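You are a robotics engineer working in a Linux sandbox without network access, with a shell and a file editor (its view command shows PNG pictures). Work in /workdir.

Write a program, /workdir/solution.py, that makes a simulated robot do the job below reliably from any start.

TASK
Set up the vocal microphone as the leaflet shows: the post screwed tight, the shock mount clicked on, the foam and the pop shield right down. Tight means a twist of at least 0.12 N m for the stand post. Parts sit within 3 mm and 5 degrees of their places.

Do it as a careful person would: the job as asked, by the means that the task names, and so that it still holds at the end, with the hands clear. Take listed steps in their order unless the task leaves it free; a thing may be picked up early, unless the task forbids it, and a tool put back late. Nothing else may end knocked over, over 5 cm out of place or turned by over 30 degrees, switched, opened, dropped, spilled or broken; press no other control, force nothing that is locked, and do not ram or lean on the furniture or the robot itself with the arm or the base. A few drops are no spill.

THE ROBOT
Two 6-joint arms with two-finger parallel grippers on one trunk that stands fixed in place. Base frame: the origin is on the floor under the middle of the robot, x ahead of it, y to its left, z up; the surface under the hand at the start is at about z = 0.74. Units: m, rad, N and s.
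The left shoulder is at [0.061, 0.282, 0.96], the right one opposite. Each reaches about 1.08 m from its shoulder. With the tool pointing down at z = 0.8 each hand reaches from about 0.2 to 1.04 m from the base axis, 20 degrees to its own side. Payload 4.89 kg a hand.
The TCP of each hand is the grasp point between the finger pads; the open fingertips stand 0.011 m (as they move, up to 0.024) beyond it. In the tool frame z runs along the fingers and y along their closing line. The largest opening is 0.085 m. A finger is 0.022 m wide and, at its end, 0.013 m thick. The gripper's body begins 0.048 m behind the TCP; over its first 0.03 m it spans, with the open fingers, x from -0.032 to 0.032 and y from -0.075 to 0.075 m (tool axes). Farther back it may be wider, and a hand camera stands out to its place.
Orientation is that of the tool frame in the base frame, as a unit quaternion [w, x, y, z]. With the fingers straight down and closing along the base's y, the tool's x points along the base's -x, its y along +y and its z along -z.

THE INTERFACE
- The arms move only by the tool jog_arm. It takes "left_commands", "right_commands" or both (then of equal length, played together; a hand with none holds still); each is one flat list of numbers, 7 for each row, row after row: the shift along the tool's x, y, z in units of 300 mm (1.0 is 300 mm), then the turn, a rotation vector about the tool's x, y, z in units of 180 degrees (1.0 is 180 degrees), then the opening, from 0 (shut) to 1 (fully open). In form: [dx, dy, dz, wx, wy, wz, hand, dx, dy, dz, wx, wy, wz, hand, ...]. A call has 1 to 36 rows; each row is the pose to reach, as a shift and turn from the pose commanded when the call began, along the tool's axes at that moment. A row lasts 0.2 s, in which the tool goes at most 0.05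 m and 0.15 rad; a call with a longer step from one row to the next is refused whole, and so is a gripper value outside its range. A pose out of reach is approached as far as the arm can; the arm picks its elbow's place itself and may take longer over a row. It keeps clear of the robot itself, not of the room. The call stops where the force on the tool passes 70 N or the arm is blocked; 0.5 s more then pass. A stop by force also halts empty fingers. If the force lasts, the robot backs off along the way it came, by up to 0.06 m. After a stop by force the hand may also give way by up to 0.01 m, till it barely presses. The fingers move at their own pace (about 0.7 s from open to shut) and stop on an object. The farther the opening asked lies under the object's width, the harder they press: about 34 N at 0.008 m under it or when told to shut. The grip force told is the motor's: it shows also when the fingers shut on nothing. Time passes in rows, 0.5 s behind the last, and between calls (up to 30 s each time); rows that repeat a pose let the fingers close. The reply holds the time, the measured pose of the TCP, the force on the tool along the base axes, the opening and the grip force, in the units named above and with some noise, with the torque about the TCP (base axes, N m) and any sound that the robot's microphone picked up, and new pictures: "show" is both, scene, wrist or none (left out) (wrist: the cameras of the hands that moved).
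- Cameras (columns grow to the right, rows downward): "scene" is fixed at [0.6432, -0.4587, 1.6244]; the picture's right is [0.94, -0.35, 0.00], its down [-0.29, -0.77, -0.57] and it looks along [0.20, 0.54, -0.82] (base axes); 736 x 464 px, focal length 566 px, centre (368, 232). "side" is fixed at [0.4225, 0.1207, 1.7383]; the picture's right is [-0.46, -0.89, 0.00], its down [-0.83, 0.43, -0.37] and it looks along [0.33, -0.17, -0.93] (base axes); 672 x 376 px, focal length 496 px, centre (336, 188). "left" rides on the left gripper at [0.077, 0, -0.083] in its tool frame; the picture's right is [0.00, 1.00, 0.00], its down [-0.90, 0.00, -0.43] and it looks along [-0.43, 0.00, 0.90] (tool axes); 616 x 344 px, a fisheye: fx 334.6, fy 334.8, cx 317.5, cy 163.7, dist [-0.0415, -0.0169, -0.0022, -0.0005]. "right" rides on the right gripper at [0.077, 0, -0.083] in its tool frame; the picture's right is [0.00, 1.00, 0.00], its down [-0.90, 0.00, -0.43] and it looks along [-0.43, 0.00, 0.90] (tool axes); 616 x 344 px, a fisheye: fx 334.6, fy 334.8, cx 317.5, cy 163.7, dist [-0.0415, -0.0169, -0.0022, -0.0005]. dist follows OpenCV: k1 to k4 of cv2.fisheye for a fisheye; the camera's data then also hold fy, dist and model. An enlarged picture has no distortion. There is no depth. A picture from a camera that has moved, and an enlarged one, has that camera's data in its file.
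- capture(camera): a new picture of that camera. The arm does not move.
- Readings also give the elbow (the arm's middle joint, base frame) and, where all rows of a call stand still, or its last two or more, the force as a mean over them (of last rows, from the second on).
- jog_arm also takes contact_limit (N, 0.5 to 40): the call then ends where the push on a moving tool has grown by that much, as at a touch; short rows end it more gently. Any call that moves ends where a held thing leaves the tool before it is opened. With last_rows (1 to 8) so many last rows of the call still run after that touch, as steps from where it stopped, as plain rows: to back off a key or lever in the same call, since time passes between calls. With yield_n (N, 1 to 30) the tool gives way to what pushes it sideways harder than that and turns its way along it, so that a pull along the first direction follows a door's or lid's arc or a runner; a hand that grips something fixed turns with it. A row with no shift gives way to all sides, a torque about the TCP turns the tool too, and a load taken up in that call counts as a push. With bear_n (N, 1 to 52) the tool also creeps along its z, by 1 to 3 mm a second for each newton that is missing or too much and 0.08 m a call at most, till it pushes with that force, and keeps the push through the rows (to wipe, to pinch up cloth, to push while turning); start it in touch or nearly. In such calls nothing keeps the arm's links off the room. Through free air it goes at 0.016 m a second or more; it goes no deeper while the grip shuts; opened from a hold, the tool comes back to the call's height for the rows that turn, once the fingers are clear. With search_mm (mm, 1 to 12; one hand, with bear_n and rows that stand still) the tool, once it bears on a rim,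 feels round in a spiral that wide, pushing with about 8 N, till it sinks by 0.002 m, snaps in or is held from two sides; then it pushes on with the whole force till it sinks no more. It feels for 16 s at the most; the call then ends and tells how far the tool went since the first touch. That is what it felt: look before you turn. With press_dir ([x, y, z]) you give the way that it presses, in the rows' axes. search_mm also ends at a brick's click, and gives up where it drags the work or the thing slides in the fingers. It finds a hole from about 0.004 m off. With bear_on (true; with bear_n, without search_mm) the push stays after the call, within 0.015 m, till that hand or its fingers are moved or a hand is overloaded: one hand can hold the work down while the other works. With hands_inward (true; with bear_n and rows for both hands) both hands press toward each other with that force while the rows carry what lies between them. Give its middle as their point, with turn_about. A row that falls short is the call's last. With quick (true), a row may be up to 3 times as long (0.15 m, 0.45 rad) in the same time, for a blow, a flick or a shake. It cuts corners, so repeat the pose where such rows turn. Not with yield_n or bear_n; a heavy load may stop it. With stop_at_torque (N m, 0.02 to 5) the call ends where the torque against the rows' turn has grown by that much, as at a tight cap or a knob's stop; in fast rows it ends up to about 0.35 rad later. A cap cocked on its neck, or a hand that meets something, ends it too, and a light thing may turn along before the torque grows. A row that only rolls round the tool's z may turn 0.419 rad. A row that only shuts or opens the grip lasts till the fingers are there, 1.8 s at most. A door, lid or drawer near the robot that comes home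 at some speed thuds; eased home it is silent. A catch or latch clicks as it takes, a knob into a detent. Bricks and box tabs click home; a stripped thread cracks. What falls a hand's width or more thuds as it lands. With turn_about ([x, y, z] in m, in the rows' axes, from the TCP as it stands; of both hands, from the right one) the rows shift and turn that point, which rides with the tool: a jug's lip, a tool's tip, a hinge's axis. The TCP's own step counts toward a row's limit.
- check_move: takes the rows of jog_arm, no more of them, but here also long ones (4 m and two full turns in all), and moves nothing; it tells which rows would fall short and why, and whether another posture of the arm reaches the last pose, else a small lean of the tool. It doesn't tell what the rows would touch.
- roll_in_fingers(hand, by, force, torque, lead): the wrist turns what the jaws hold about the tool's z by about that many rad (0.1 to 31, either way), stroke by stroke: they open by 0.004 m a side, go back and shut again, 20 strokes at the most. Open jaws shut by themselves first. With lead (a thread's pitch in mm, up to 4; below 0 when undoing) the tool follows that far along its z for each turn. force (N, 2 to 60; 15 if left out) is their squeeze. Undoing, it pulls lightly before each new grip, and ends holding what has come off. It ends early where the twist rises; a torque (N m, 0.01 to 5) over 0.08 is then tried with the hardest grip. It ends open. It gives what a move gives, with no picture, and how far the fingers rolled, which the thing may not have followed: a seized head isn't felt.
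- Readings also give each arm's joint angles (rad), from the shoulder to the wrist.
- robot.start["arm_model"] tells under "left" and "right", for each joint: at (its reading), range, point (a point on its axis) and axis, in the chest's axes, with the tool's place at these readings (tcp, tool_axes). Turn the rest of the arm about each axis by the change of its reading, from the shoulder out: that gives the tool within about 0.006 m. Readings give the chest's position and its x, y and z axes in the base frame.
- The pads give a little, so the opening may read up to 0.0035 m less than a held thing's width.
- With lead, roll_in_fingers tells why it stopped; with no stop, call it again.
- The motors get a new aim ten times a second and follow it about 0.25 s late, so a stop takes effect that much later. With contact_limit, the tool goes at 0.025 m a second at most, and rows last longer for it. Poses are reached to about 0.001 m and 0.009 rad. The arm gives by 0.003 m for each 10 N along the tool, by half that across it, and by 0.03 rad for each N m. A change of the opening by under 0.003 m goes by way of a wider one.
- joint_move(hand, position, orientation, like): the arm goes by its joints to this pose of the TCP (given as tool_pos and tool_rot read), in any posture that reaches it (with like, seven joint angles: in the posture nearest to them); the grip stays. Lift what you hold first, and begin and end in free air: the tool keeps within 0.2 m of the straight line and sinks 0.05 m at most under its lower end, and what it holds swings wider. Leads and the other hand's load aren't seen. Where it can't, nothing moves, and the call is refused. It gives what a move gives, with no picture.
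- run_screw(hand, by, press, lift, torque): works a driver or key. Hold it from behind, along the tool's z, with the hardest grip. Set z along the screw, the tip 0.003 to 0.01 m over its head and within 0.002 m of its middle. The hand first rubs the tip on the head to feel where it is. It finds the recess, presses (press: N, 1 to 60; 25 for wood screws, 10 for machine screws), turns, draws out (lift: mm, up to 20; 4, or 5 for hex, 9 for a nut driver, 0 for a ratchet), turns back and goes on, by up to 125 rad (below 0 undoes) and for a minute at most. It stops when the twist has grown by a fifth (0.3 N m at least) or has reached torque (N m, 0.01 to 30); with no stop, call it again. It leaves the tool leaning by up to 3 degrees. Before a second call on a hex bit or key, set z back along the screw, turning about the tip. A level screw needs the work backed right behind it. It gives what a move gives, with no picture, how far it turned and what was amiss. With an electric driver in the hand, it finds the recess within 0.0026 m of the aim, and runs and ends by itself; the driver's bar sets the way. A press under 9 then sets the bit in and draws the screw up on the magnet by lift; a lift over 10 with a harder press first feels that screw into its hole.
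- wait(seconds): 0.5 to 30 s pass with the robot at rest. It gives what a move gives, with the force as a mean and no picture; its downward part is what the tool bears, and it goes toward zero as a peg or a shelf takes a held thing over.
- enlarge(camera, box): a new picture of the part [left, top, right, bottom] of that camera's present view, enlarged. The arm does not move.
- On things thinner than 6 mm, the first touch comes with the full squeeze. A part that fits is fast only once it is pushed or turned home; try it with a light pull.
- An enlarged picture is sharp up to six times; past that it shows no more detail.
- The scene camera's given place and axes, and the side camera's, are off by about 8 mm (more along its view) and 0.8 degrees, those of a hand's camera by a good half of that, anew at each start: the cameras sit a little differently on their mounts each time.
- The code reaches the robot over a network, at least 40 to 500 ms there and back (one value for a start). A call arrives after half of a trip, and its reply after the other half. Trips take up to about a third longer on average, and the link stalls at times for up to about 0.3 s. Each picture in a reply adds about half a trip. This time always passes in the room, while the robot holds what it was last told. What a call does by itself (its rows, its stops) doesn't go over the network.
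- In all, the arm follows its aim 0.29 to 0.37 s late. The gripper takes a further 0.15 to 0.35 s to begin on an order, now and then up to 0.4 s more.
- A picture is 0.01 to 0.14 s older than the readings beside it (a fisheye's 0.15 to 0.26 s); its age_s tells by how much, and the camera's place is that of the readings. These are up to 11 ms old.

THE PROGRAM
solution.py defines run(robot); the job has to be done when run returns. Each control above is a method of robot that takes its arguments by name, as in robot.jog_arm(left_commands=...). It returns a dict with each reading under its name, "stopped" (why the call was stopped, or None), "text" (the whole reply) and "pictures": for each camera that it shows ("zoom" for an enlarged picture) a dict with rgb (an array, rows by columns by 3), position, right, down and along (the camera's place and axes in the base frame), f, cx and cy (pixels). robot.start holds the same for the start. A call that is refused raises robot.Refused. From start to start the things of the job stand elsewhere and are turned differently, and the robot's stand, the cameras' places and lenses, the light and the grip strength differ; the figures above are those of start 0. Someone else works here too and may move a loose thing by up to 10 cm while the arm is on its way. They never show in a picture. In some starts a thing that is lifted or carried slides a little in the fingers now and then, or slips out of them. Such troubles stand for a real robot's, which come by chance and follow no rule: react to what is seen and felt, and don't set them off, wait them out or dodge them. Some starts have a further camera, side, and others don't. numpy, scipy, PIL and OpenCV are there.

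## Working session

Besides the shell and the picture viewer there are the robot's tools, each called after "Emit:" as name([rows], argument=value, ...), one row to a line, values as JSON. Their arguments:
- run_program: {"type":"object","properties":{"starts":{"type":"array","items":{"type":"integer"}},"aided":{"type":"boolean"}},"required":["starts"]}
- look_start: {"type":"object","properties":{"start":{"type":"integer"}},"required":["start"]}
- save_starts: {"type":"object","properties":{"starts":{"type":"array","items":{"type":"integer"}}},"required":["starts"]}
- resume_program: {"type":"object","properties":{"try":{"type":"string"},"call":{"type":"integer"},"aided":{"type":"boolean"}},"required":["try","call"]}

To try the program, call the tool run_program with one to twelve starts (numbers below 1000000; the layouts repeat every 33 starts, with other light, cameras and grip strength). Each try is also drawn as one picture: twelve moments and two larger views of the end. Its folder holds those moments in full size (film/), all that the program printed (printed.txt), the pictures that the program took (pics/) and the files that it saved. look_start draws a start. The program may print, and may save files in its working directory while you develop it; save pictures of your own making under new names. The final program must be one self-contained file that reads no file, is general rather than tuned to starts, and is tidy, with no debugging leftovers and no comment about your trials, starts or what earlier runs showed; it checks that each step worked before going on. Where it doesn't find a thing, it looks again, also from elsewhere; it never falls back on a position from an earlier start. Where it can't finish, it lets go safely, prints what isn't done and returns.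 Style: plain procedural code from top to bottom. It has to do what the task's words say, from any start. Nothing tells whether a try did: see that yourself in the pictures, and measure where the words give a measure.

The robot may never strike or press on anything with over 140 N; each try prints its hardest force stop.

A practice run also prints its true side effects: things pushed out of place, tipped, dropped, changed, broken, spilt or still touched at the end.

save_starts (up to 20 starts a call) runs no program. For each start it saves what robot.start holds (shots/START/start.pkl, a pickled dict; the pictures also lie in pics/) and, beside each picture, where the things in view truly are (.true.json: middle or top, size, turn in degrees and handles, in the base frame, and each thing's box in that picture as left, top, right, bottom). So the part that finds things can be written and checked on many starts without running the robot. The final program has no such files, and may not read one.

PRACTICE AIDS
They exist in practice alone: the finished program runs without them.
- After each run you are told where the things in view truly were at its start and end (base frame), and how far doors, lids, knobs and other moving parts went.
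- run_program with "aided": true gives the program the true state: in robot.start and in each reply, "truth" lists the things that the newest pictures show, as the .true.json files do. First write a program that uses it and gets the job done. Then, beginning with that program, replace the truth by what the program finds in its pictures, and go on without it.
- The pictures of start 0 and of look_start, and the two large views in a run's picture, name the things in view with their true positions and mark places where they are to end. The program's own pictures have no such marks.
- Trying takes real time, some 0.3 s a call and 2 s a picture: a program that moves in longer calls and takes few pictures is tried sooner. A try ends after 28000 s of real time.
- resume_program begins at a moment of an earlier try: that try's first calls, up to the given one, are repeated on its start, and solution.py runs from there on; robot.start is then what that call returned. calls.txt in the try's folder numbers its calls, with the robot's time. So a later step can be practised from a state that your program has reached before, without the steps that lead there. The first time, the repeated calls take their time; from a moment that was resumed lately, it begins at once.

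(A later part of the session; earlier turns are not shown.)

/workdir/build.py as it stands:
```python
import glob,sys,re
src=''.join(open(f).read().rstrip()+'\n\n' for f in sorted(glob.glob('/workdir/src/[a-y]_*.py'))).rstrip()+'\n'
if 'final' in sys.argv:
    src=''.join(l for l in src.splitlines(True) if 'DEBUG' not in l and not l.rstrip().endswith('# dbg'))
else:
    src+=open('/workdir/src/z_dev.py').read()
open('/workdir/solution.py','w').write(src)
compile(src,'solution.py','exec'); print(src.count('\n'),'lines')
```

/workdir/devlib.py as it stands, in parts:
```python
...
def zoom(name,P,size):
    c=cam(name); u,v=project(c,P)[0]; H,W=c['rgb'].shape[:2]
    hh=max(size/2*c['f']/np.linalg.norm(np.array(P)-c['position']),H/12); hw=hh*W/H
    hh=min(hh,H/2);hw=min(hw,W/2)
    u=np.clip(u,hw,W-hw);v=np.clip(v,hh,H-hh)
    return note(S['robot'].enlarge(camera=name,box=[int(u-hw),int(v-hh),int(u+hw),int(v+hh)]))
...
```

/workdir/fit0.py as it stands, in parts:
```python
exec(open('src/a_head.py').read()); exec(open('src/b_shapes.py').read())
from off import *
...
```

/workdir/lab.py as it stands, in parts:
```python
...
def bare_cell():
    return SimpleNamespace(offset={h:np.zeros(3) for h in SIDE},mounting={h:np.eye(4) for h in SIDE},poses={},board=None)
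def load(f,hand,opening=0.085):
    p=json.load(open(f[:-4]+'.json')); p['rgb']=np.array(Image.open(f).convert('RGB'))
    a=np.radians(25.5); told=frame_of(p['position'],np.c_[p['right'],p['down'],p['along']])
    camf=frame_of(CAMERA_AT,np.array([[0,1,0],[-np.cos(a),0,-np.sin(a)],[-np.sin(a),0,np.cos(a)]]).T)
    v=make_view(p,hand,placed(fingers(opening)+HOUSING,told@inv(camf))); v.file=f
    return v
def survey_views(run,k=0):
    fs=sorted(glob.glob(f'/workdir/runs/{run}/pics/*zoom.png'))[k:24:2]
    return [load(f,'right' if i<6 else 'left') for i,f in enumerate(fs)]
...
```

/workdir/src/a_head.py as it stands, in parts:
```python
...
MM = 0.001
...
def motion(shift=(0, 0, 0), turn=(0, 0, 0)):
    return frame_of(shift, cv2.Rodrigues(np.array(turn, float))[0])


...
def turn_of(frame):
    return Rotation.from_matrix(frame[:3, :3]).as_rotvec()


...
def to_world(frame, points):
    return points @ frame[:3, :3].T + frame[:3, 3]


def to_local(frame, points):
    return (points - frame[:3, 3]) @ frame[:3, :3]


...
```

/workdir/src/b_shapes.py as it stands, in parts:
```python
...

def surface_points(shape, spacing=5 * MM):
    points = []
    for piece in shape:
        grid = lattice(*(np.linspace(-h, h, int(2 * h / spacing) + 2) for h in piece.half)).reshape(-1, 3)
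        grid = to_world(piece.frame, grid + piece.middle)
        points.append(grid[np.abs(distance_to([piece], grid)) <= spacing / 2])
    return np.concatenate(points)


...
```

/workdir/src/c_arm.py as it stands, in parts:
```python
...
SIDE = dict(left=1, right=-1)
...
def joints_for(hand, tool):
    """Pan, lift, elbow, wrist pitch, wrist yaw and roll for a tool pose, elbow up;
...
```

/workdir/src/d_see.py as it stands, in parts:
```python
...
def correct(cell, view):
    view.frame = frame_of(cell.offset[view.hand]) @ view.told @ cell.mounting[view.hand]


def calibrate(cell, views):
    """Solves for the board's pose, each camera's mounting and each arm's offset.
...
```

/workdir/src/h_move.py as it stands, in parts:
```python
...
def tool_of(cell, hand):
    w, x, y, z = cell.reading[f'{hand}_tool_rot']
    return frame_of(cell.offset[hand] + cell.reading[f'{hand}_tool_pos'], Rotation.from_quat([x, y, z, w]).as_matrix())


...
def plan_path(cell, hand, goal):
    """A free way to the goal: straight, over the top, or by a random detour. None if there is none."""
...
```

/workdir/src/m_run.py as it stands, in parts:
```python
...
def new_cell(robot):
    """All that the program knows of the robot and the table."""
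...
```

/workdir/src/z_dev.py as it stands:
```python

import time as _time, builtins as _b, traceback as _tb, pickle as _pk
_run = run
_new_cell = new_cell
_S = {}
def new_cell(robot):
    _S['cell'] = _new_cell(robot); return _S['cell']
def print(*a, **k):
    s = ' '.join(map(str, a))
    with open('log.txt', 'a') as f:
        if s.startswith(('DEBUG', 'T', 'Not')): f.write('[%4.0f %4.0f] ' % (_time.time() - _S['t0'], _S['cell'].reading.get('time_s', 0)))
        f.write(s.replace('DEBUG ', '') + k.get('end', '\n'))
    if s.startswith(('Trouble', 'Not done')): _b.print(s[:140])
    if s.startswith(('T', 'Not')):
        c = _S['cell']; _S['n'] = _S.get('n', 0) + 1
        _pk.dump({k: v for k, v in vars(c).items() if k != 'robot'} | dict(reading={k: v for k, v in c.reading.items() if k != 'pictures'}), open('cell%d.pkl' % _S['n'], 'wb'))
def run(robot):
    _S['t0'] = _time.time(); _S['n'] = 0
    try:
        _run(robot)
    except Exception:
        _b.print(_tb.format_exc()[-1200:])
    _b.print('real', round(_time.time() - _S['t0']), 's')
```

```bash
cd /workdir; python - <<'E'
s=open('src/b_shapes.py').read()
s=s.replace("""def surface_points(shape, spacing=5 * MM):
    points = []""","""def surface_points(shape, spacing=5 * MM):
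    points = [np.zeros((0, 3))]""")
open('src/b_shapes.py','w').write(s)
E
python build.py; cat > t3.py <<'E'
from lab import *
for s in range(0,33,4):
  st=pickle.load(open(f'shots/{s}/start.pkl','rb'))
  c=new_cell(SimpleNamespace(start=st))
  for h in SIDE:
    p=plan_path(c,h,motion((0.42, 0.5 * SIDE[h], 1.15), (0, np.pi, 0))); print(len(p),(joints_for(h,tool_of(c,h))-np.delete(st[h+'_joint angles'],2)).round(2),c.lens[h].frame[:3,3],end=' ')
  print()
E
python t3.py
```

```text
1458 lines
8 [ 0.02  0.   -0.   -0.   -0.    0.02] [ 0.075  0.    -0.083] 11 [ 0.  0. -0.  0. -0.  0.] [ 0.079 -0.    -0.083] 
10 [-0.14  0.   -0.    0.   -0.   -0.14] [ 0.077  0.    -0.081] 10 [ 0.  0. -0.  0. -0.  0.] [ 0.076 -0.001 -0.083] 
7 [ 0.3  0.  -0.   0.  -0.   0.3] [ 0.076 -0.    -0.083] 12 [ 0.  0.  0.  0. -0.  0.] [ 0.078  0.    -0.084] 
6 [ 0.7  0.  -0.  -0.  -0.   0.7] [ 0.075  0.    -0.083] 15 [ 0.  0.  0.  0. -0.  0.] [ 0.078  0.    -0.083] 
8 [ 0.01  0.   -0.    0.   -0.    0.01] [ 0.078 -0.001 -0.082] 13 [ 0.  0.  0.  0. -0.  0.] [ 0.076  0.001 -0.084] 
8 [ 0.35  0.    0.    0.   -0.    0.35] [ 0.078  0.002 -0.084] 12 [ 0.  0.  0.  0. -0.  0.] [ 0.077 -0.001 -0.083] 
14 [-0.6  0.  -0.   0.  -0.  -0.6] [ 0.076  0.001 -0.083] 10 [ 0. -0.  0.  0. -0.  0.] [ 0.077 -0.001 -0.083] 
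10 [-0.31  0.    0.    0.   -0.   -0.31] [ 0.077 -0.002 -0.083] 12 [ 0. -0.  0.  0. -0.  0.] [ 0.077  0.002 -0.084] 
12 [-0.29  0.   -0.    0.   -0.   -0.29] [ 0.076  0.001 -0.083] 14 [ 0.  0.  0. -0. -0.  0.] [ 0.078 -0.001 -0.083] 
```

Emit:
run_program(starts=[34])

```text
start 34: the program ran to its end; ended at 736 s after 409 calls; force stops 0; side effects: none; picture: runs/022_start34/film.png
truly, at the start (base frame, m): round stand base middle [0.64, 0.147, 0.769], turned -65.0 degrees; vocal microphone middle [0.848, -0.013, 0.814], turned -92.0 degrees; foam windscreen middle [0.801, 0.1, 0.786], turned 135.0 degrees; pop shield middle [0.8, 0.201, 0.864], turned -90.0 degrees; stand post middle [0.679, -0.145, 0.778], turned -165.0 degrees; shock mount middle [0.745, -0.056, 0.778], turned -152.0 degrees; synthesiser tuning knob middle [0.725, -0.287, 0.803], turned to -0.0 degrees (shut -135.0, open 135.0); synthesiser speed knob middle [0.725, -0.359, 0.803], turned to -0.0 degrees (shut -135.0, open 135.0); synthesiser brightness knob middle [0.725, -0.431, 0.803], turned to -0.0 degrees (shut -135.0, open 135.0); desk synthesiser middle [0.673, -0.395, 0.769], turned -90.0 degrees; synthesiser loudness knob middle [0.725, -0.503, 0.803], turned to -0.0 degrees (shut -135.0, open 135.0); purple patch plug middle [0.826, -0.273, 0.746], turned -90.0 degrees; blue patch plug middle [0.826, -0.237, 0.746], turned -90.0 degrees; purple patch plug middle [0.826, -0.307, 0.746], turned -90.0 degrees; blue patch plug middle [0.826, -0.203, 0.746], turned -90.0 degrees; yellow patch plug middle [0.826, -0.343, 0.746], turned -90.0 degrees
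truly, at the end (base frame, m): round stand base middle [0.64, 0.148, 0.769], turned -65.0 degrees; vocal microphone middle [0.64, 0.148, 0.92], turned -66.0 degrees; foam windscreen middle [0.64, 0.147, 0.962], turned 130.0 degrees; pop shield middle [0.615, 0.201, 0.88], turned -65.0 degrees; stand post middle [0.64, 0.148, 0.811], turned 137.0 degrees; shock mount middle [0.64, 0.148, 0.859], turned -138.0 degrees
truly, parts that move: synthesiser tuning knob turns from -135 (shut) to 135 (open) degrees: -0 at the start, -0 to -0 on the way, -0 at the end; synthesiser speed knob turns from -135 (shut) to 135 (open) degrees: -0 at the start, -0 to -0 on the way, -0 at the end; synthesiser brightness knob turns from -135 (shut) to 135 (open) degrees: -0 at the start, -0 to -0 on the way, -0 at the end; synthesiser loudness knob turns from -135 (shut) to 135 (open) degrees: -0 at the start, -0 to -0 on the way, -0 at the end
Trouble: the post is not right down
Trouble: the fingers did not close well on the shock mount
real 1250 s
```

```bash
cd /workdir; ls runs/022_start34; cat runs/022_start34/log.txt | cut -c1-200
```

```text
calls.txt
cell1.pkl
cell2.pkl
cell3.pkl
cell4.pkl
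cell5.pkl
cell6.pkl
cell7.pkl
film
film.png
log.txt
pics
printed.txt
solution.py
[  91   52] found base (array([0.6407, 0.1467, 0.752 ]), 0) 0.94 2106
[  98   52] found pop shield (array([0.8007, 0.1996, 0.7521]), 1) 0.8 2330
[ 100   52] found foam (array([0.8017, 0.0996, 0.752 ]), 0) 0.99 954
[ 102   52] found microphone (array([ 0.8483, -0.0135,  0.752 ]), 0) 0.88 1885
[ 105   52] found shock mount (array([ 0.7455, -0.0565,  0.752 ]), 0) 0.79 1381
[ 109   52] found post (array([ 0.6796, -0.1454,  0.74  ]), 0) 0.78 797
[ 128   52] grasp post right cost 3.69 pitch 0
[ 161   88] close post [-0.6  0.4 -0. ] 0.85 89
[ 194  105]  stack [ 0.2 -0.2  0. ] 0.4 0.57 457 held [-2.1 -0.4  0.8] 0.79 59 off [ 0.2 -5.6 51.1] 0.8
[ 206  110]  stack [-0.6 -0.6  0. ] -0.8 0.61 428 held [ 0.9  0.5 -0.7] 0.8 61 off [-0.   1.9 17. ] 0.7
[ 217  114]  stack [0.6 0.3 0. ] 0.5 0.59 426 held [-0.4 -0.1  0.8] 0.86 59 off [ 0.   0.  18.4] 0.3
[ 223  117] pushed [-0.4 -0.6  7.4] [-0.7, -0.1, 0.2] 0 stopped in row 8 (ri
[ 244  127]  stack [-1.3 -0.4  0. ] -1.0 0.61 422 inspect post [-0.4  0.6  6.6] 0.4 0.84
[ 260  140]  stack [1.  1.1 0. ] 0.8 0.81 186 [ 266  146] screw right -3.0 2.6 6.6
[ 289  161]  stroke 4.2 [-3.3, -6.0, 2.1] 0.0219 0
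[ 314  178]  stroke 8.4 [-1.6, -4.2, 0.3] 0.0218 0
[ 350  195]  stroke 12.6 [3.1, -5.4, 3.3] 0.0219 0
[ 387  212]  stroke 16.8 [0.5, 1.1, -0.2] 0.0219 0
[ 423  228]  stroke 21.0 [-0.3, -4.3, -0.9] 0.0214 0
[ 461  246] twists [0.19, 0.15, 0.18, 0.17, 0.23, 0.18]
[ 461  246]  stroke 22.5 [1.3, -2.2, 2.7] 0.0214 0.183
[ 476  254]  stack [0.  0.8 0. ] 0.6 0.59 384 inspect post [ 0.2 -1.   2.1] 0.2 0.8
[ 476  254] Trouble: the post is not right down
[ 566  318] found base (array([0.6409, 0.1476, 0.752 ]), 0) 0.71 2121
[ 567  318] found pop shield (array([0.8009, 0.2004, 0.7522]), 1) 0.75 2108
[ 567  318] found foam (array([0.8028, 0.0998, 0.752 ]), 0) 0.69 955
[ 569  318] found microphone (array([ 0.8483, -0.0123,  0.752 ]), 0) 0.69 1877
[ 570  318] found shock mount (array([ 0.746 , -0.0564,  0.752 ]), 0) 0.63 1399
[ 571  318] found post (array([0.6414, 0.1479, 0.7733]), 1) 0.68 793
[ 583  333]  stack [-0.6  0.2  0. ] 0.4 0.89 184 [ 591  339] screw left -2.9 2.7 0.3
[ 615  353] twists [0.21, 0.22, 0.21, 0.16, 0.15, 0.19]
[ 615  353]  stroke 0.3 [-2.8, -0.4, 0.4] 0.0219 0.19
[ 635  366]  stack [0.8 0.9 0. ] 0.3 0.59 354 inspect post [ 1.  -0.6  1.1] 0.3 0.83
[ 635  366] The post is on.
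[ 639  366] grasp shock mount right cost 0.5 pitch 0
[ 655  382] close shock mount [-0.9  0.4 -0. ] 0.82 126
[ 665  390] Trouble: the fingers did not close well on the shock mount
[ 750  449] found base (array([0.6407, 0.1477, 0.752 ]), 0) 0.74 2109
[ 751  449] found pop shield (array([0.8014, 0.1999, 0.7519]), 2) 0.8 2075
[ 752  449] found foam (array([0.8021, 0.0997, 0.752 ]), 0) 0.94 955
[ 752  449] found microphone (array([ 0.8489, -0.0131,  0.752 ]), 0) 0.77 1882
[ 756  449] found shock mount (array([ 0.7738, -0.0063,  0.752 ]), 0) 0.72 1448
[ 769  449] grasp shock mount right cost 1.12 pitch 15
[ 792  478] close shock mount [-0.2 -0.2 -0. ] 0.85 127
[ 822  497]  stack [-0.1 -0.1  0. ] -0.1 0.68 440 held [-0.5  0.2 -0.2] 0.79 191 off [ 1.8 -0.4 52. ] 1.1
[ 834  503]  stack [-0.2  0.2  0. ] -0.3 0.66 429 held [-0.2  0.2  0. ] 0.79 211 off [-0.6  0.1 20.9] 0.5
[ 845  507]  stack [0.5 0.4 0. ] 0.1 0.67 421 held [-0.4 -0.1 -0.1] 0.69 213 off [ 1.2 -0.5 20.7] 0.5
[ 854  511]  stack [-0.3 -0.5  0. ] 0.3 0.7 425 held [ 0.4  0.  -0. ] 0.81 212 off [-0.2  0.4 21.1] 0.3
[ 863  515]  stack [0.1 0.  0. ] -0.1 0.68 426 held [0.1 0.1 0.2] 0.81 212 off [-0.2 -0.9 20.9] 0.3
[ 876  523] pushed [ 0.1  0.7 -0.3] [-0.5, -4.9, 10.6] 1 None
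[ 885  529]  stack [-0.1 -0.   0. ] 0.1 0.73 361 inspect shock mount [-0.1  0.3 -0.3] 0.7 0.85
[ 885  529] The shock mount is on.
[ 887  529] grasp microphone right cost 0.52 pitch 15
[ 897  540] close microphone [-0.3  0.1  0. ] 0.91 166
[ 920  557]  stack [0.3 0.1 0. ] 0.2 0.7 465 held [ 0.2  0.8 -0.6] 0.83 229 off [-0.6  2.3 61.2] 0.2
[ 933  562]  stack [0.2 0.1 0. ] 0.3 0.79 466 held [ 0.3 -0.1  0. ] 0.81 256 off [ 0.2  0.  33.5] 0.4
[ 940  568] pushed [-0.4  0.3 -1. ] [0.6, 0.1, 3.0] 0 None
[ 952  573]  stack [-0.1 -0.2  0. ] -0.1 0.79 463 inspect microphone [-0.3  0.3 -0.9] 0.6 0.89
[ 952  573] The microphone is on.
[ 955  573] grasp foam right cost 0.68 pitch 15
[ 966  585] close foam [-0.   0.3  0. ] 0.99 98
[ 998  604]  stack [-0.1 -0.2  0. ] 0.0 0.87 520 held [-0.1  0.5  2. ] 0.89 126 off [-3.1  2.3 92.9] 0.8
[1012  609]  stack [-0.2  0.4 -0. ] -0.1 0.88 499 held [-0.2  0.4 -0.3] 0.82 124 off [-0.6 -0.1 60.3] 0.2
[1024  614]  stack [ 0.1 -0.1 -0. ] -0.1 0.88 501 held [ 0.1 -0.1  0.4] 0.87 121 off [ 0.5  0.  59.6] 0.6
[1036  618]  stack [-0.1 -0.1 -0. ] -0.0 0.88 502 held [-0.3 -0.4 -0.1] 0.85 123 off [ 0.3  0.2 60.6] 0.2
[1051  627] pushed [-0.3 -0.8  0.9] [0.5, -0.3, 1.1] 0 stopped in row 1 (ri
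[1064  632]  stack [-0.1 -0.1  0. ] -0.0 0.86 329 inspect foam [-0.6 -0.1  1.1] 0.7 0.94
[1064  632] The foam is on.
[1065  632] grasp pop shield left cost 3.9 pitch 0
[1082  646] close pop shield [0.6 0.2 0. ] 0.99 99
[1115  664]  stack [ 0.5  0.7 -0. ] 0.3 0.81 624 held [-2.2 -2.1  0.8] 0.85 164 off [ 4.7 -4.5 54.3] 0.5
[1129  670]  stack [-0.3 -0.3  0. ] -0.1 0.77 608 held [ 0.  -0.3  0.4] 0.83 190 off [ 0.8 -0.4 23.5] 0.3
[1140  674]  stack [-0.1  0.1  0. ] -0.1 0.78 612 held [-0.2  0.4 -0.1] 0.84 192 off [-1.4 -0.8 23. ] 0.4
[1152  679]  stack [0.1 0.  0. ] -0.0 0.77 605 held [ 0.7  0.4 -0.1] 0.83 192 off [-0.7 -0.4 24.4] 0.4
[1164  683]  stack [0.  0.1 0. ] 0.1 0.76 614 held [-0.4 -0.3 -0.1] 0.82 190 off [ 1.4 -0.1 22.7] 0.3
[1177  690] pushed [0.7 0.7 3.9] [-1.2, 0.7, 1.2] 0 stopped in row 13 (l
[1190  696]  stack [-0.3 -0.1 -0. ] 0.2 0.75 624 inspect pop shield [-0.8  0.2  2.2] 0.6 0.73
[1206  706]  stack [-0.5 -0.1 -0. ] -0.7 0.9 149 [1237  725]  stack [ 0.7 -0.4  0. ] 0.0 0.7 517 inspect pop shield [0.4 0.5 0.1] 1.4 0.74
[1237  725] The pop shield is on.
```

View /workdir/runs/022_start34/film.png

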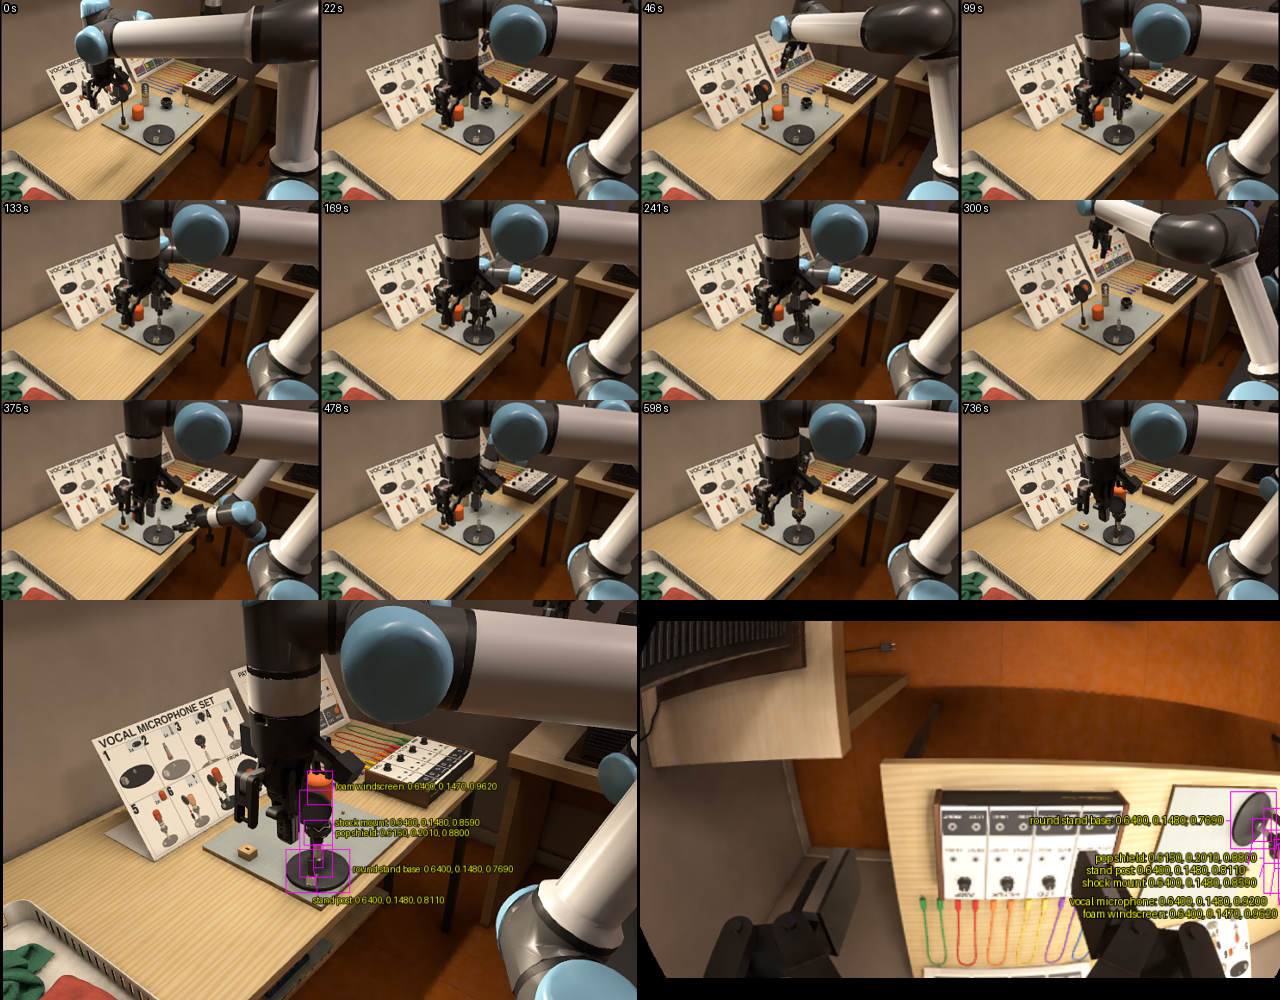

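```bash
cd /workdir; cat > t3.py <<'E'
from lab import *
import re
def resid(V,label):
    c=bare_cell(); print(label,calibrate(c,V))
    for h in SIDE: print('  ',h,c.offset[h]*1000,c.mounting[h][:3,3]*1000,turn_of(c.mounting[h])*1000)
    o=[]
    for v in V:
        f=v.frame.copy(); correct(c,v); d=inv(v.frame)@f; p=to_local(f,c.board[:3,3]); o.append(norm((to_world(d,p)-p)[:2])*1000)
    print('   per view mm',np.round(o,2))
fs=sorted(glob.glob('runs/022_start34/pics/*zoom.png')); print(len(fs),[json.load(open(f[:-4]+'.json'))['age_s'] for f in fs[:12]])
resid([load(f,'right' if i<6 else 'left') for i,f in enumerate(fs[:12])],'022 no hold')
resid(survey_views('020_start33'),'020/33 hold, 1st'); resid(survey_views('020_start33',1),'020/33 hold, 2nd')
resid(survey_views('020_start35'),'020/35 hold, 1st'); resid(survey_views('020_start35',1),'020/35 hold, 2nd')
E
python t3.py; head -12 runs/022_start34/calls.txt | tr '\n' ';'
```

```text
99 [0.24, 0.238, 0.22, 0.232, 0.23, 0.22, 0.199, 0.177, 0.177, 0.176, 0.2, 0.177]
022 no hold {'left': np.int64(610), 'right': np.int64(607)}
   left [-0.96   0.827  1.136] [-0.568 -1.179 -8.63 ] [ 2.978 -1.165 -5.913]
   right [ 0.994 -0.813  0.033] [  1.838  -1.803 -10.466] [-4.757 -3.535 -6.015]
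   per view mm [1.14 0.22 0.69 0.98 0.12 0.48 1.19 0.84 0.28 0.49 0.31 0.4 ]
020/33 hold, 1st {'left': np.int64(840), 'right': np.int64(808)}
   left [-0.547 -1.15  -0.516] [ 2.761  1.034 -1.842] [-1.694  0.972  5.09 ]
   right [ 0.549  1.158 -0.456] [ 1.953 -2.872 -4.751] [-3.511 -0.584  7.077]
   per view mm [0.1  0.33 0.49 0.09 0.47 0.42 0.41 0.37 0.3  0.92 0.2  0.43]
020/33 hold, 2nd {'left': np.int64(502), 'right': np.int64(513)}
   left [-0.475 -1.205 -0.106] [ 2.623  0.649 -1.574] [-2.114  1.329  5.494]
   right [ 0.477  1.213 -0.121] [ 1.829 -2.637 -4.443] [-2.821  0.092  7.045]
   per view mm [0.2  0.47 0.54 0.65 0.29 0.29 0.36 0.28 0.09 0.71 0.23 0.13]
020/35 hold, 1st {'left': np.int64(855), 'right': np.int64(703)}
   left [ 0.443 -0.891  0.17 ] [-0.359  3.418 -2.171] [ 3.933  3.149 -2.859]
   right [-0.462  0.912  0.113] [-0.207  1.097 -6.868] [ 7.684 -6.802 -3.256]
   per view mm [0.02 0.39 0.24 0.4  0.25 0.06 0.09 0.32 0.12 0.31 0.36 0.22]
020/35 hold, 2nd {'left': np.int64(471), 'right': np.int64(427)}
   left [ 0.447 -0.895  0.078] [-0.427  3.58  -2.288] [ 3.733  3.521 -2.482]
   right [-0.467  0.918 -0.015] [-0.16   1.323 -7.071] [ 7.88  -7.041 -2.673]
   per view mm [0.03 0.15 0.1  0.29 0.19 0.16 0.14 0.3  0.23 0.26 0.31 0.2 ]
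1 1.5 s jog_arm;2 2.4 s jog_arm;3 4.5 s jog_arm;4 5.6 s jog_arm;5 8.1 s jog_arm;6 8.2 s enlarge;7 10.7 s jog_arm;8 10.9 s enlarge;9 13.4 s jog_arm;10 13.4 s enlarge;11 16.1 s jog_arm;12 16.2 s enlarge;
```

```bash
cd /workdir; ls; ls src; wc -l src/*; cat build.py
```

```text
__pycache__
build.py
cal7.npy
cell1.pkl
cell33.pkl
cell35.pkl
devlib.py
fit0.py
grid.py
grid1.pkl
grid17.pkl
kin.py
lab.py
lst.py
mont.py
off.py
pics
pics.py
rect.py
runs
shots
solution.py
src
start0
t.py
t2.py
t3.py
t4.py
v
a_head.py
b_shapes.py
c_arm.py
d_see.py
e_fit.py
f_search.py
g_clutter.py
h_move.py
i_look.py
j_grasp.py
k_mate.py
m_run.py
z_dev.py
   94 src/a_head.py
  168 src/b_shapes.py
   73 src/c_arm.py
  139 src/d_see.py
   60 src/e_fit.py
  132 src/f_search.py
   44 src/g_clutter.py
  154 src/h_move.py
  141 src/i_look.py
  123 src/j_grasp.py
  214 src/k_mate.py
   84 src/m_run.py
   23 src/z_dev.py
 1449 total
import glob,sys,re
src=''.join(open(f).read().rstrip()+'\n\n' for f in sorted(glob.glob('/workdir/src/[a-y]_*.py'))).rstrip()+'\n'
if 'final' in sys.argv:
    src=''.join(l for l in src.splitlines(True) if 'DEBUG' not in l and not l.rstrip().endswith('# dbg'))
else:
    src+=open('/workdir/src/z_dev.py').read()
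open('/workdir/solution.py','w').write(src)
compile(src,'solution.py','exec'); print(src.count('\n'),'lines')
```

```bash
cd /workdir; cat src/a_head.py src/b_shapes.py src/c_arm.py
```

```text
"""Sets up the vocal microphone: post, shock mount, microphone, foam and pop shield.

The hand cameras are calibrated on the grid of the work board, and the parts are found by
matching their shapes to the pictures. For each part one hand works while the other watches.
"""
from itertools import combinations, product
from types import SimpleNamespace

import cv2
import numpy as np
from numpy.linalg import inv, norm
from scipy import ndimage
from scipy.spatial import cKDTree
from scipy.spatial.distance import cdist
from scipy.spatial.transform import Rotation

MM = 0.001
DEGREE = np.pi / 180
UP = np.array([0.0, 0.0, 1.0])
TABLE_TOP, BOARD_TOP = 0.740, 0.752
BOARD_HALF = np.array([0.175, 0.180])
GRID_PITCH = 0.05
WORK_LOW, WORK_HIGH = np.array([0.46, -0.48]), np.array([1.10, 0.54])


class Trouble(Exception):
    """A step did not go as planned."""


# ---------------------------------------------------------------- frames

def unit(v):
    return v / np.maximum(norm(v, axis=-1, keepdims=True), 1e-12)


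def frame_of(position=(0, 0, 0), axes=np.eye(3)):
    frame = np.eye(4)
    frame[:3, :3], frame[:3, 3] = axes, position
    return frame


def motion(shift=(0, 0, 0), turn=(0, 0, 0)):
    return frame_of(shift, cv2.Rodrigues(np.array(turn, float))[0])


def spun(angle):
    return motion(turn=UP * angle)


def raised(frame, height):
    return frame_of(UP * height) @ frame


def backed(frame, distance):
    return frame @ frame_of(-UP * distance)


def turn_of(frame):
    return Rotation.from_matrix(frame[:3, :3]).as_rotvec()


def tilt_of(frame):
    return np.arccos(np.clip(frame[2, 2], -1, 1))


def along_axis(position, axis):
    """A frame with the given z axis, whose x axis points as far up as it can."""
    x = UP - axis * axis[2] if abs(axis[2]) < 0.9999 else np.array([1.0, 0, 0]) - axis * axis[0]
    return frame_of(position, np.c_[unit(x), np.cross(axis, unit(x)), axis])


def to_world(frame, points):
    return points @ frame[:3, :3].T + frame[:3, 3]


def to_local(frame, points):
    return (points - frame[:3, 3]) @ frame[:3, :3]


def lattice(*ranges):
    return np.stack(np.meshgrid(*ranges, indexing='ij'), -1)



def directions(count):
    """Directions spread evenly over the sphere."""
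    z = 1 - 2 * (np.arange(count) + 0.5) / count
    angle = np.arange(count) * np.pi * (3 - np.sqrt(5))
    return np.c_[np.sqrt(1 - z * z) * np.cos(angle), np.sqrt(1 - z * z) * np.sin(angle), z]


def level_directions(count):
    angle = np.arange(count) * 2 * np.pi / count
    return np.c_[np.cos(angle), np.sin(angle), 0 * angle]

# ---------------------------------------------------------------- shapes

def turned(outline, creases=(), frame=np.eye(4)):
    """A solid of revolution from its (radius, height) outline in mm, bottom first.
    The corners numbered in creases show as lines."""
    outline = np.array(outline, float)
    radius, low, high = outline[:, 0].max(), outline[:, 1].min(), outline[:, 1].max()
    section = np.float32(np.r_[outline, outline[::-1] * [-1, 1]])
    depth = [[-cv2.pointPolygonTest(section, (r, z), True) for r in np.arange(radius + 30)]
             for z in np.arange(low - 30, high + 30)]
    return SimpleNamespace(outline=outline * MM, creases=creases, depth=np.array(depth) * MM,
                           low=(low - 30) * MM, frame=frame, middle=UP * (low + high) / 2 * MM,
                           half=np.array([radius, radius, (high - low) / 2]) * MM)


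def block(middle, size):
    """A box, in mm."""
    return SimpleNamespace(outline=None, frame=frame_of(np.array(middle) * MM), middle=np.zeros(3),
                           half=np.array(size) * MM / 2)


def placed(shape, frame):
    return [SimpleNamespace(**{**vars(piece), 'frame': frame @ piece.frame}) for piece in shape]


def corners_of(piece):
    if piece.outline is None:
        return to_world(piece.frame, lattice(*[(-1, 1)] * 3).reshape(-1, 3) * piece.half)
    return to_world(piece.frame, np.concatenate([r * level_directions(16) + z * UP for r, z in piece.outline]))


def distance_to(shape, points):
    """The signed distance from each point to the surface of a list of pieces."""
    result = np.ones(points.shape[:-1])
    for piece in shape:
        local = to_local(piece.frame, points)
        if piece.outline is None:
            over = np.abs(local) - piece.half
            gap = norm(np.maximum(over, 0), axis=-1) + np.minimum(over.max(-1), 0)
        else:
            row, col = (local[..., 2] - piece.low) / MM, np.hypot(local[..., 0], local[..., 1]) / MM
            i, j = np.clip(row, 0, len(piece.depth) - 1), np.minimum(col, piece.depth.shape[1] - 1)
            gap = ndimage.map_coordinates(piece.depth, [i, j], order=1) + np.hypot(row - i, col - j) * MM
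        result = np.minimum(result, gap)
    return result


def surface_points(shape, spacing=5 * MM):
    points = [np.zeros((0, 3))]
    for piece in shape:
        grid = lattice(*(np.linspace(-h, h, int(2 * h / spacing) + 2) for h in piece.half)).reshape(-1, 3)
        grid = to_world(piece.frame, grid + piece.middle)
        points.append(grid[np.abs(distance_to([piece], grid)) <= spacing / 2])
    return np.concatenate(points)


def ray_gap(shape, points, eye, start=1.5 * MM):
    """How closely the line from each point to the eye passes the shape; below zero it runs through it."""
    sight, length = unit(eye - points), norm(eye - points, axis=1)
    gap = np.ones(len(points))
    for piece in shape:
        radius, offset = norm(piece.half) + 3 * MM, to_world(piece.frame, piece.middle) - points
        nearest = (offset * sight).sum(1)
        near = (norm(offset - sight * nearest[:, None], axis=1) < radius) & (nearest + radius > start)
        if near.any():
            first = np.maximum(nearest[near] - radius, start)
            steps = np.linspace(first, np.minimum(nearest[near] + radius, length[near]), 32)
            samples = points[near] + sight[near] * steps[..., None]
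            gap[near] = np.minimum(gap[near], distance_to([piece], samples).min(0))
    return gap


def line_points(a, b, spacing):
    count = max(1, round(norm(b - a) / spacing))
    return a + np.outer((np.arange(count) + 0.5) / count, b - a), np.tile(unit(b - a), (count, 1))


def piece_lines(piece, eye, spacing):
    """Points and tangents of the lines that a piece may show to the eye, in its own frame."""
    if piece.outline is None:
        corners = np.unique(lattice(*[(-1, 1)] * 3).reshape(-1, 3) * piece.half + 0.0, axis=0)
        return [line_points(a, b, spacing) for a, b in combinations(corners, 2) if (a != b).sum() == 1]
    outline, lines = piece.outline, []
    normals = unit(np.diff(outline, axis=0)[:, ::-1] * [1, -1])
    bearing = np.arctan2(eye[1], eye[0])
    # A face of the outline looks at the eye where slope * cos(angle) exceeds its level.
    slope, level = normals[:, 0] * np.hypot(*eye[:2]), (normals * (outline[:-1] - [0, eye[2]])).sum(1)
    for k, (radius, height) in enumerate(outline[:-1]):
        if abs(level[k]) < slope[k]:
            for angle in bearing + np.arccos(level[k] / slope[k]) * np.array([-1, 1]):
                a, b = (np.array([r * np.cos(angle), r * np.sin(angle), z]) for r, z in outline[k:k + 2])
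                lines.append(line_points(a, b, spacing))
        if radius > 0:
            angles = np.linspace(0, 2 * np.pi, max(12, round(2 * np.pi * radius / spacing)), endpoint=False)
            before, after = (slope[face] * np.cos(angles) > level[face] for face in (k - 1, k))
            angles = bearing + angles[before | after if k in piece.creases else before != after]
            c, s = np.cos(angles), np.sin(angles)
            lines.append((np.c_[radius * c, radius * s, height + 0 * c], np.c_[-s, c, 0 * c]))
    return lines


def visible_edges(shape, eye, spacing):
    """The edge points of a shape that the eye sees, and their normals across the line of sight."""
    points, tangents = [], []
    for piece in shape:
        for p, t in piece_lines(piece, to_local(piece.frame, eye), spacing):
            points.append(to_world(piece.frame, p))
            tangents.append(t @ piece.frame[:3, :3].T)
    points = np.concatenate(points)
    across = np.cross(np.concatenate(tangents), unit(eye - points))
    seen = (norm(across, axis=1) > 0.15) & (ray_gap(shape, points, eye) > -0.3 * MM)
    return points[seen], unit(across[seen])


# ---------------------------------------------------------------- the parts
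#
# tint, tint_at: the kind of surface a part shows, and at what height. mark: a piece that tells its spin.
# sure: the share of its edges that the pictures must confirm. on, seat: what it goes on, and where.
# depth: how far it slides to get there. push: the force for that. top: where fingertips press it home.

def grip(height, width, pitches, stand_offs, facing=0, cost=0):
    """A way to hold a part: across its axis at a height, the tool pitched from straight down that axis."""
    return SimpleNamespace(height=height * MM, width=width * MM, pitches=np.array(pitches) * DEGREE,
                           stand_offs=np.array(stand_offs) * MM, facing=facing * DEGREE, cost=cost)


BASE = SimpleNamespace(
    name='base', tint='dark', tint_at=0.012, sure=0.6, on=None,
    shape=[turned([(0, 0), (70, 0), (70, 8), (68, 10.5), (55, 14), (35, 18.5), (14, 21), (4.6, 21), (4.6, 32),
                   (3.8, 33), (0, 33)], creases=(9,)),
           block((-57, 0, 24.9), (15.5, 23, 17.8)), block((-57, 0, 33.8), (5.8, 11.8, 0))],
    mark=turned([(0, 16), (9.5, 16), (9.5, 34), (0, 34)], creases=(2,), frame=frame_of((-0.057, 0, 0))))
POST = SimpleNamespace(
    name='post', tint='metal', tint_at=0.038, sure=0.5, mark=None,
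    shape=[turned([(0, 0), (11, 0), (11, 16), (8, 19), (8, 60), (4.9, 60), (4.9, 74.5), (3.6, 76), (0, 76)],
                  creases=(4,))],
    on=BASE, seat=frame_of((0, 0, 0.021)), depth=0.012, push=3, top=None,
    grips=[grip(46, 16, [0], [0]), grip(42, 16, [30, 45, 60, 75, 90, 105], [0, 8, 16], cost=1)])
MOUNT = SimpleNamespace(
    name='shock mount', tint='dark', tint_at=0.035, sure=0.55, mark=None,
    shape=[turned([(0, 0), (12, 0), (12, 18), (23, 21), (23, 31), (29.5, 31), (29.5, 43), (23, 43), (23, 52),
                   (19.5, 52), (19.5, 24), (0, 24)])],
    on=POST, seat=frame_of((0, 0, 0.06)), depth=0.016, push=18, top=(0.052, 0.03),
    grips=[grip(37, 59, range(0, 121, 15), [2, 9])])
MIC = SimpleNamespace(
    name='microphone', tint='dark', tint_at=0.1, sure=0.55, mark=None,
    shape=[turned([(0, 0), (17, 0), (19, 2), (19, 57), (19, 62), (19, 78), (19, 112), (16.5, 120), (11, 124.5),
                   (0, 125.5)], creases=(3, 4, 5))],
    on=MOUNT, seat=frame_of((0, 0, 0.024)), depth=0.028, push=6, top=(0.1255, 0.0),
    grips=[grip(95, 38, [0, 15, 30], [0]), grip(66, 38, range(45, 121, 15), [0, 8, 13])])
FOAM = SimpleNamespace(
    name='foam', tint='orange', tint_at=0.035, sure=0.6, mark=None,
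    shape=[turned([(0, 55), (19.5, 55), (19.5, 0), (28, 0), (28, 55.5), (26.3, 61.5), (21, 66), (11, 68.3), (0, 69)],
                  creases=(2,))],
    on=MIC, seat=frame_of((0, 0, 0.07)), depth=0.055, push=6, top=(0.069, 0.0),
    grips=[grip(38, 56, range(0, 121, 15), [2, 9])])
NECK = turned([(0, 60), (3, 60), (3, 144), (0, 144)])
SHIELD = SimpleNamespace(
    name='pop shield', tint='dark', tint_at=0.0, sure=0.55, mark=NECK,
    shape=[turned([(0, -1), (35, -1), (35, -4), (40, -4), (40, 4), (35, 4), (35, 1), (0, 1)],
                  frame=motion((0, 0, 0.184), (0, np.pi / 2, 0))),
           NECK, block((0, 0, 41), (12.6, 14.4, 38)), block((0, 0, 11), (4, 11, 22))],
    on=BASE, seat=frame_of((-0.057, 0, 0.016)), depth=0.018, push=5, top=(0.224, 0.0),
    grips=[grip(184, 8, range(0, 91, 15), [35], facing=90), grip(46, 14.4, [60, 75, 90], [8, 19], cost=3),
           grip(46, 12.6, [60, 75, 90], [8, 19], facing=90, cost=3)])
PARTS = [BASE, SHIELD, FOAM, MIC, MOUNT, POST]
STEPS = [POST, MOUNT, MIC, FOAM, SHIELD]

# ---------------------------------------------------------------- the arms

SIDE = dict(left=1, right=-1)
OTHER = dict(left='right', right='left')
UPPER_ARM, FOREARM, WRIST_SIDE, WRIST_STEP, WRIST_TO_TCP = 0.425, 0.3922, 0.1333, 0.0997, 0.2417
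JOINT_LOW = np.array([-1.5, -0.9, 0.3, -0.6, 0.45, -2.9])
JOINT_HIGH = np.array([1.5, 1.7, 2.5, 4.2, 2.7, 2.9])
FULL_OPENING = 0.085
CAMERA_AT = np.array([0.077, 0, -0.083])
HOUSING = [block((0, 0, -72), (44, 156, 48)), block((0, 68, -42), (32, 18, 16)), block((0, -68, -42), (32, 18, 16)),
           turned([(0, -240), (40, -240), (40, -85), (32, -55), (0, -55)]), block((-45, 0, -107), (24, 44, 40))]
CAMERA_BOX = [block((70, 0, -103), (64, 46, 50))]


def cross(a, b):
    return np.array([a[1] * b[2] - a[2] * b[1], a[2] * b[0] - a[0] * b[2], a[0] * b[1] - a[1] * b[0]])


def shoulder_of(hand):
    return np.array([0.06, 0.42 * SIDE[hand], 0.96])


def joints_for(hand, tool):
    """Pan, lift, elbow, wrist pitch, wrist yaw and roll for a tool pose, elbow up;
    an elbow angle of zero means out of reach."""
    x, y, z = tool[:3, :3].T
    wrist = tool[:3, 3] - WRIST_TO_TCP * z - shoulder_of(hand)
    pan = np.arctan2(wrist[1], wrist[0]) + SIDE[hand] * np.arcsin(min(1, WRIST_SIDE / norm(wrist[:2])))
    out, across = np.array([np.cos(pan), np.sin(pan), 0]), np.array([-np.sin(pan), np.cos(pan), 0])
    step = unit(cross(z, across))
    wrist = wrist - WRIST_STEP * step
    span = np.hypot(wrist @ out, wrist[2])
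    elbow = np.arccos(np.clip((span ** 2 - UPPER_ARM ** 2 - FOREARM ** 2) / (2 * UPPER_ARM * FOREARM), -1, 1))
    lift = np.arctan2(wrist @ out, wrist[2]) - np.arctan2(FOREARM * np.sin(elbow), UPPER_ARM + FOREARM * np.cos(elbow))
    pitch = np.arctan2(step[2], step @ out) + lift + elbow
    return np.array([pan, lift, elbow, pitch, np.arccos(np.clip(z @ across, -1, 1)), np.arctan2(step @ y, -step @ x)])


def arm_chain(hand, joints):
    """The tool pose for joint angles, and the corners of the arm from the shoulder to the wrist."""
    pan, lift, elbow, pitch, yaw, roll = joints
    out, across = np.array([np.cos(pan), np.sin(pan), 0]), np.array([-np.sin(pan), np.cos(pan), 0])
    shoulder, inward = shoulder_of(hand), -SIDE[hand] * WRIST_SIDE * across
    bend = shoulder + UPPER_ARM * (np.sin(lift) * out + np.cos(lift) * UP)
    end = bend + FOREARM * (np.sin(lift + elbow) * out + np.cos(lift + elbow) * UP)
    step = np.cos(pitch - lift - elbow) * out + np.sin(pitch - lift - elbow) * UP
    wrist = end + inward + WRIST_STEP * step
    z = np.cos(yaw) * across + np.sin(yaw) * cross(across, step)
    x = np.sin(roll) * cross(step, z) - np.cos(roll) * step
    tool = frame_of(wrist + WRIST_TO_TCP * z, np.array([x, cross(z, x), z]).T)
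    return tool, np.array([shoulder + inward, bend + inward, bend, end, end + inward, wrist])


def joint_margin(joints):
    return min((joints - JOINT_LOW).min(), (JOINT_HIGH - joints).min())


def arm_balls(corners):
    """Centres of balls of 7 cm radius that cover an arm's links."""
    return np.concatenate([np.linspace(a, b, int(norm(b - a) / 0.06) + 2)[1:] for a, b in zip(corners, corners[1:])])


def tip_reach(opening):
    """How far the fingertips stand beyond the TCP."""
    return 0.024 - 0.013 * (opening / FULL_OPENING) ** 2


def fingers(opening):
    side, tip = opening / 2 / MM, tip_reach(opening) / MM
    return [piece for sign in (1, -1) for piece in (block((0, sign * (side + 6.5), tip - 22), (22, 13, 44)),
                                                    block((0, sign * (side + 17), tip - 54), (38, 32, 24)))]
```

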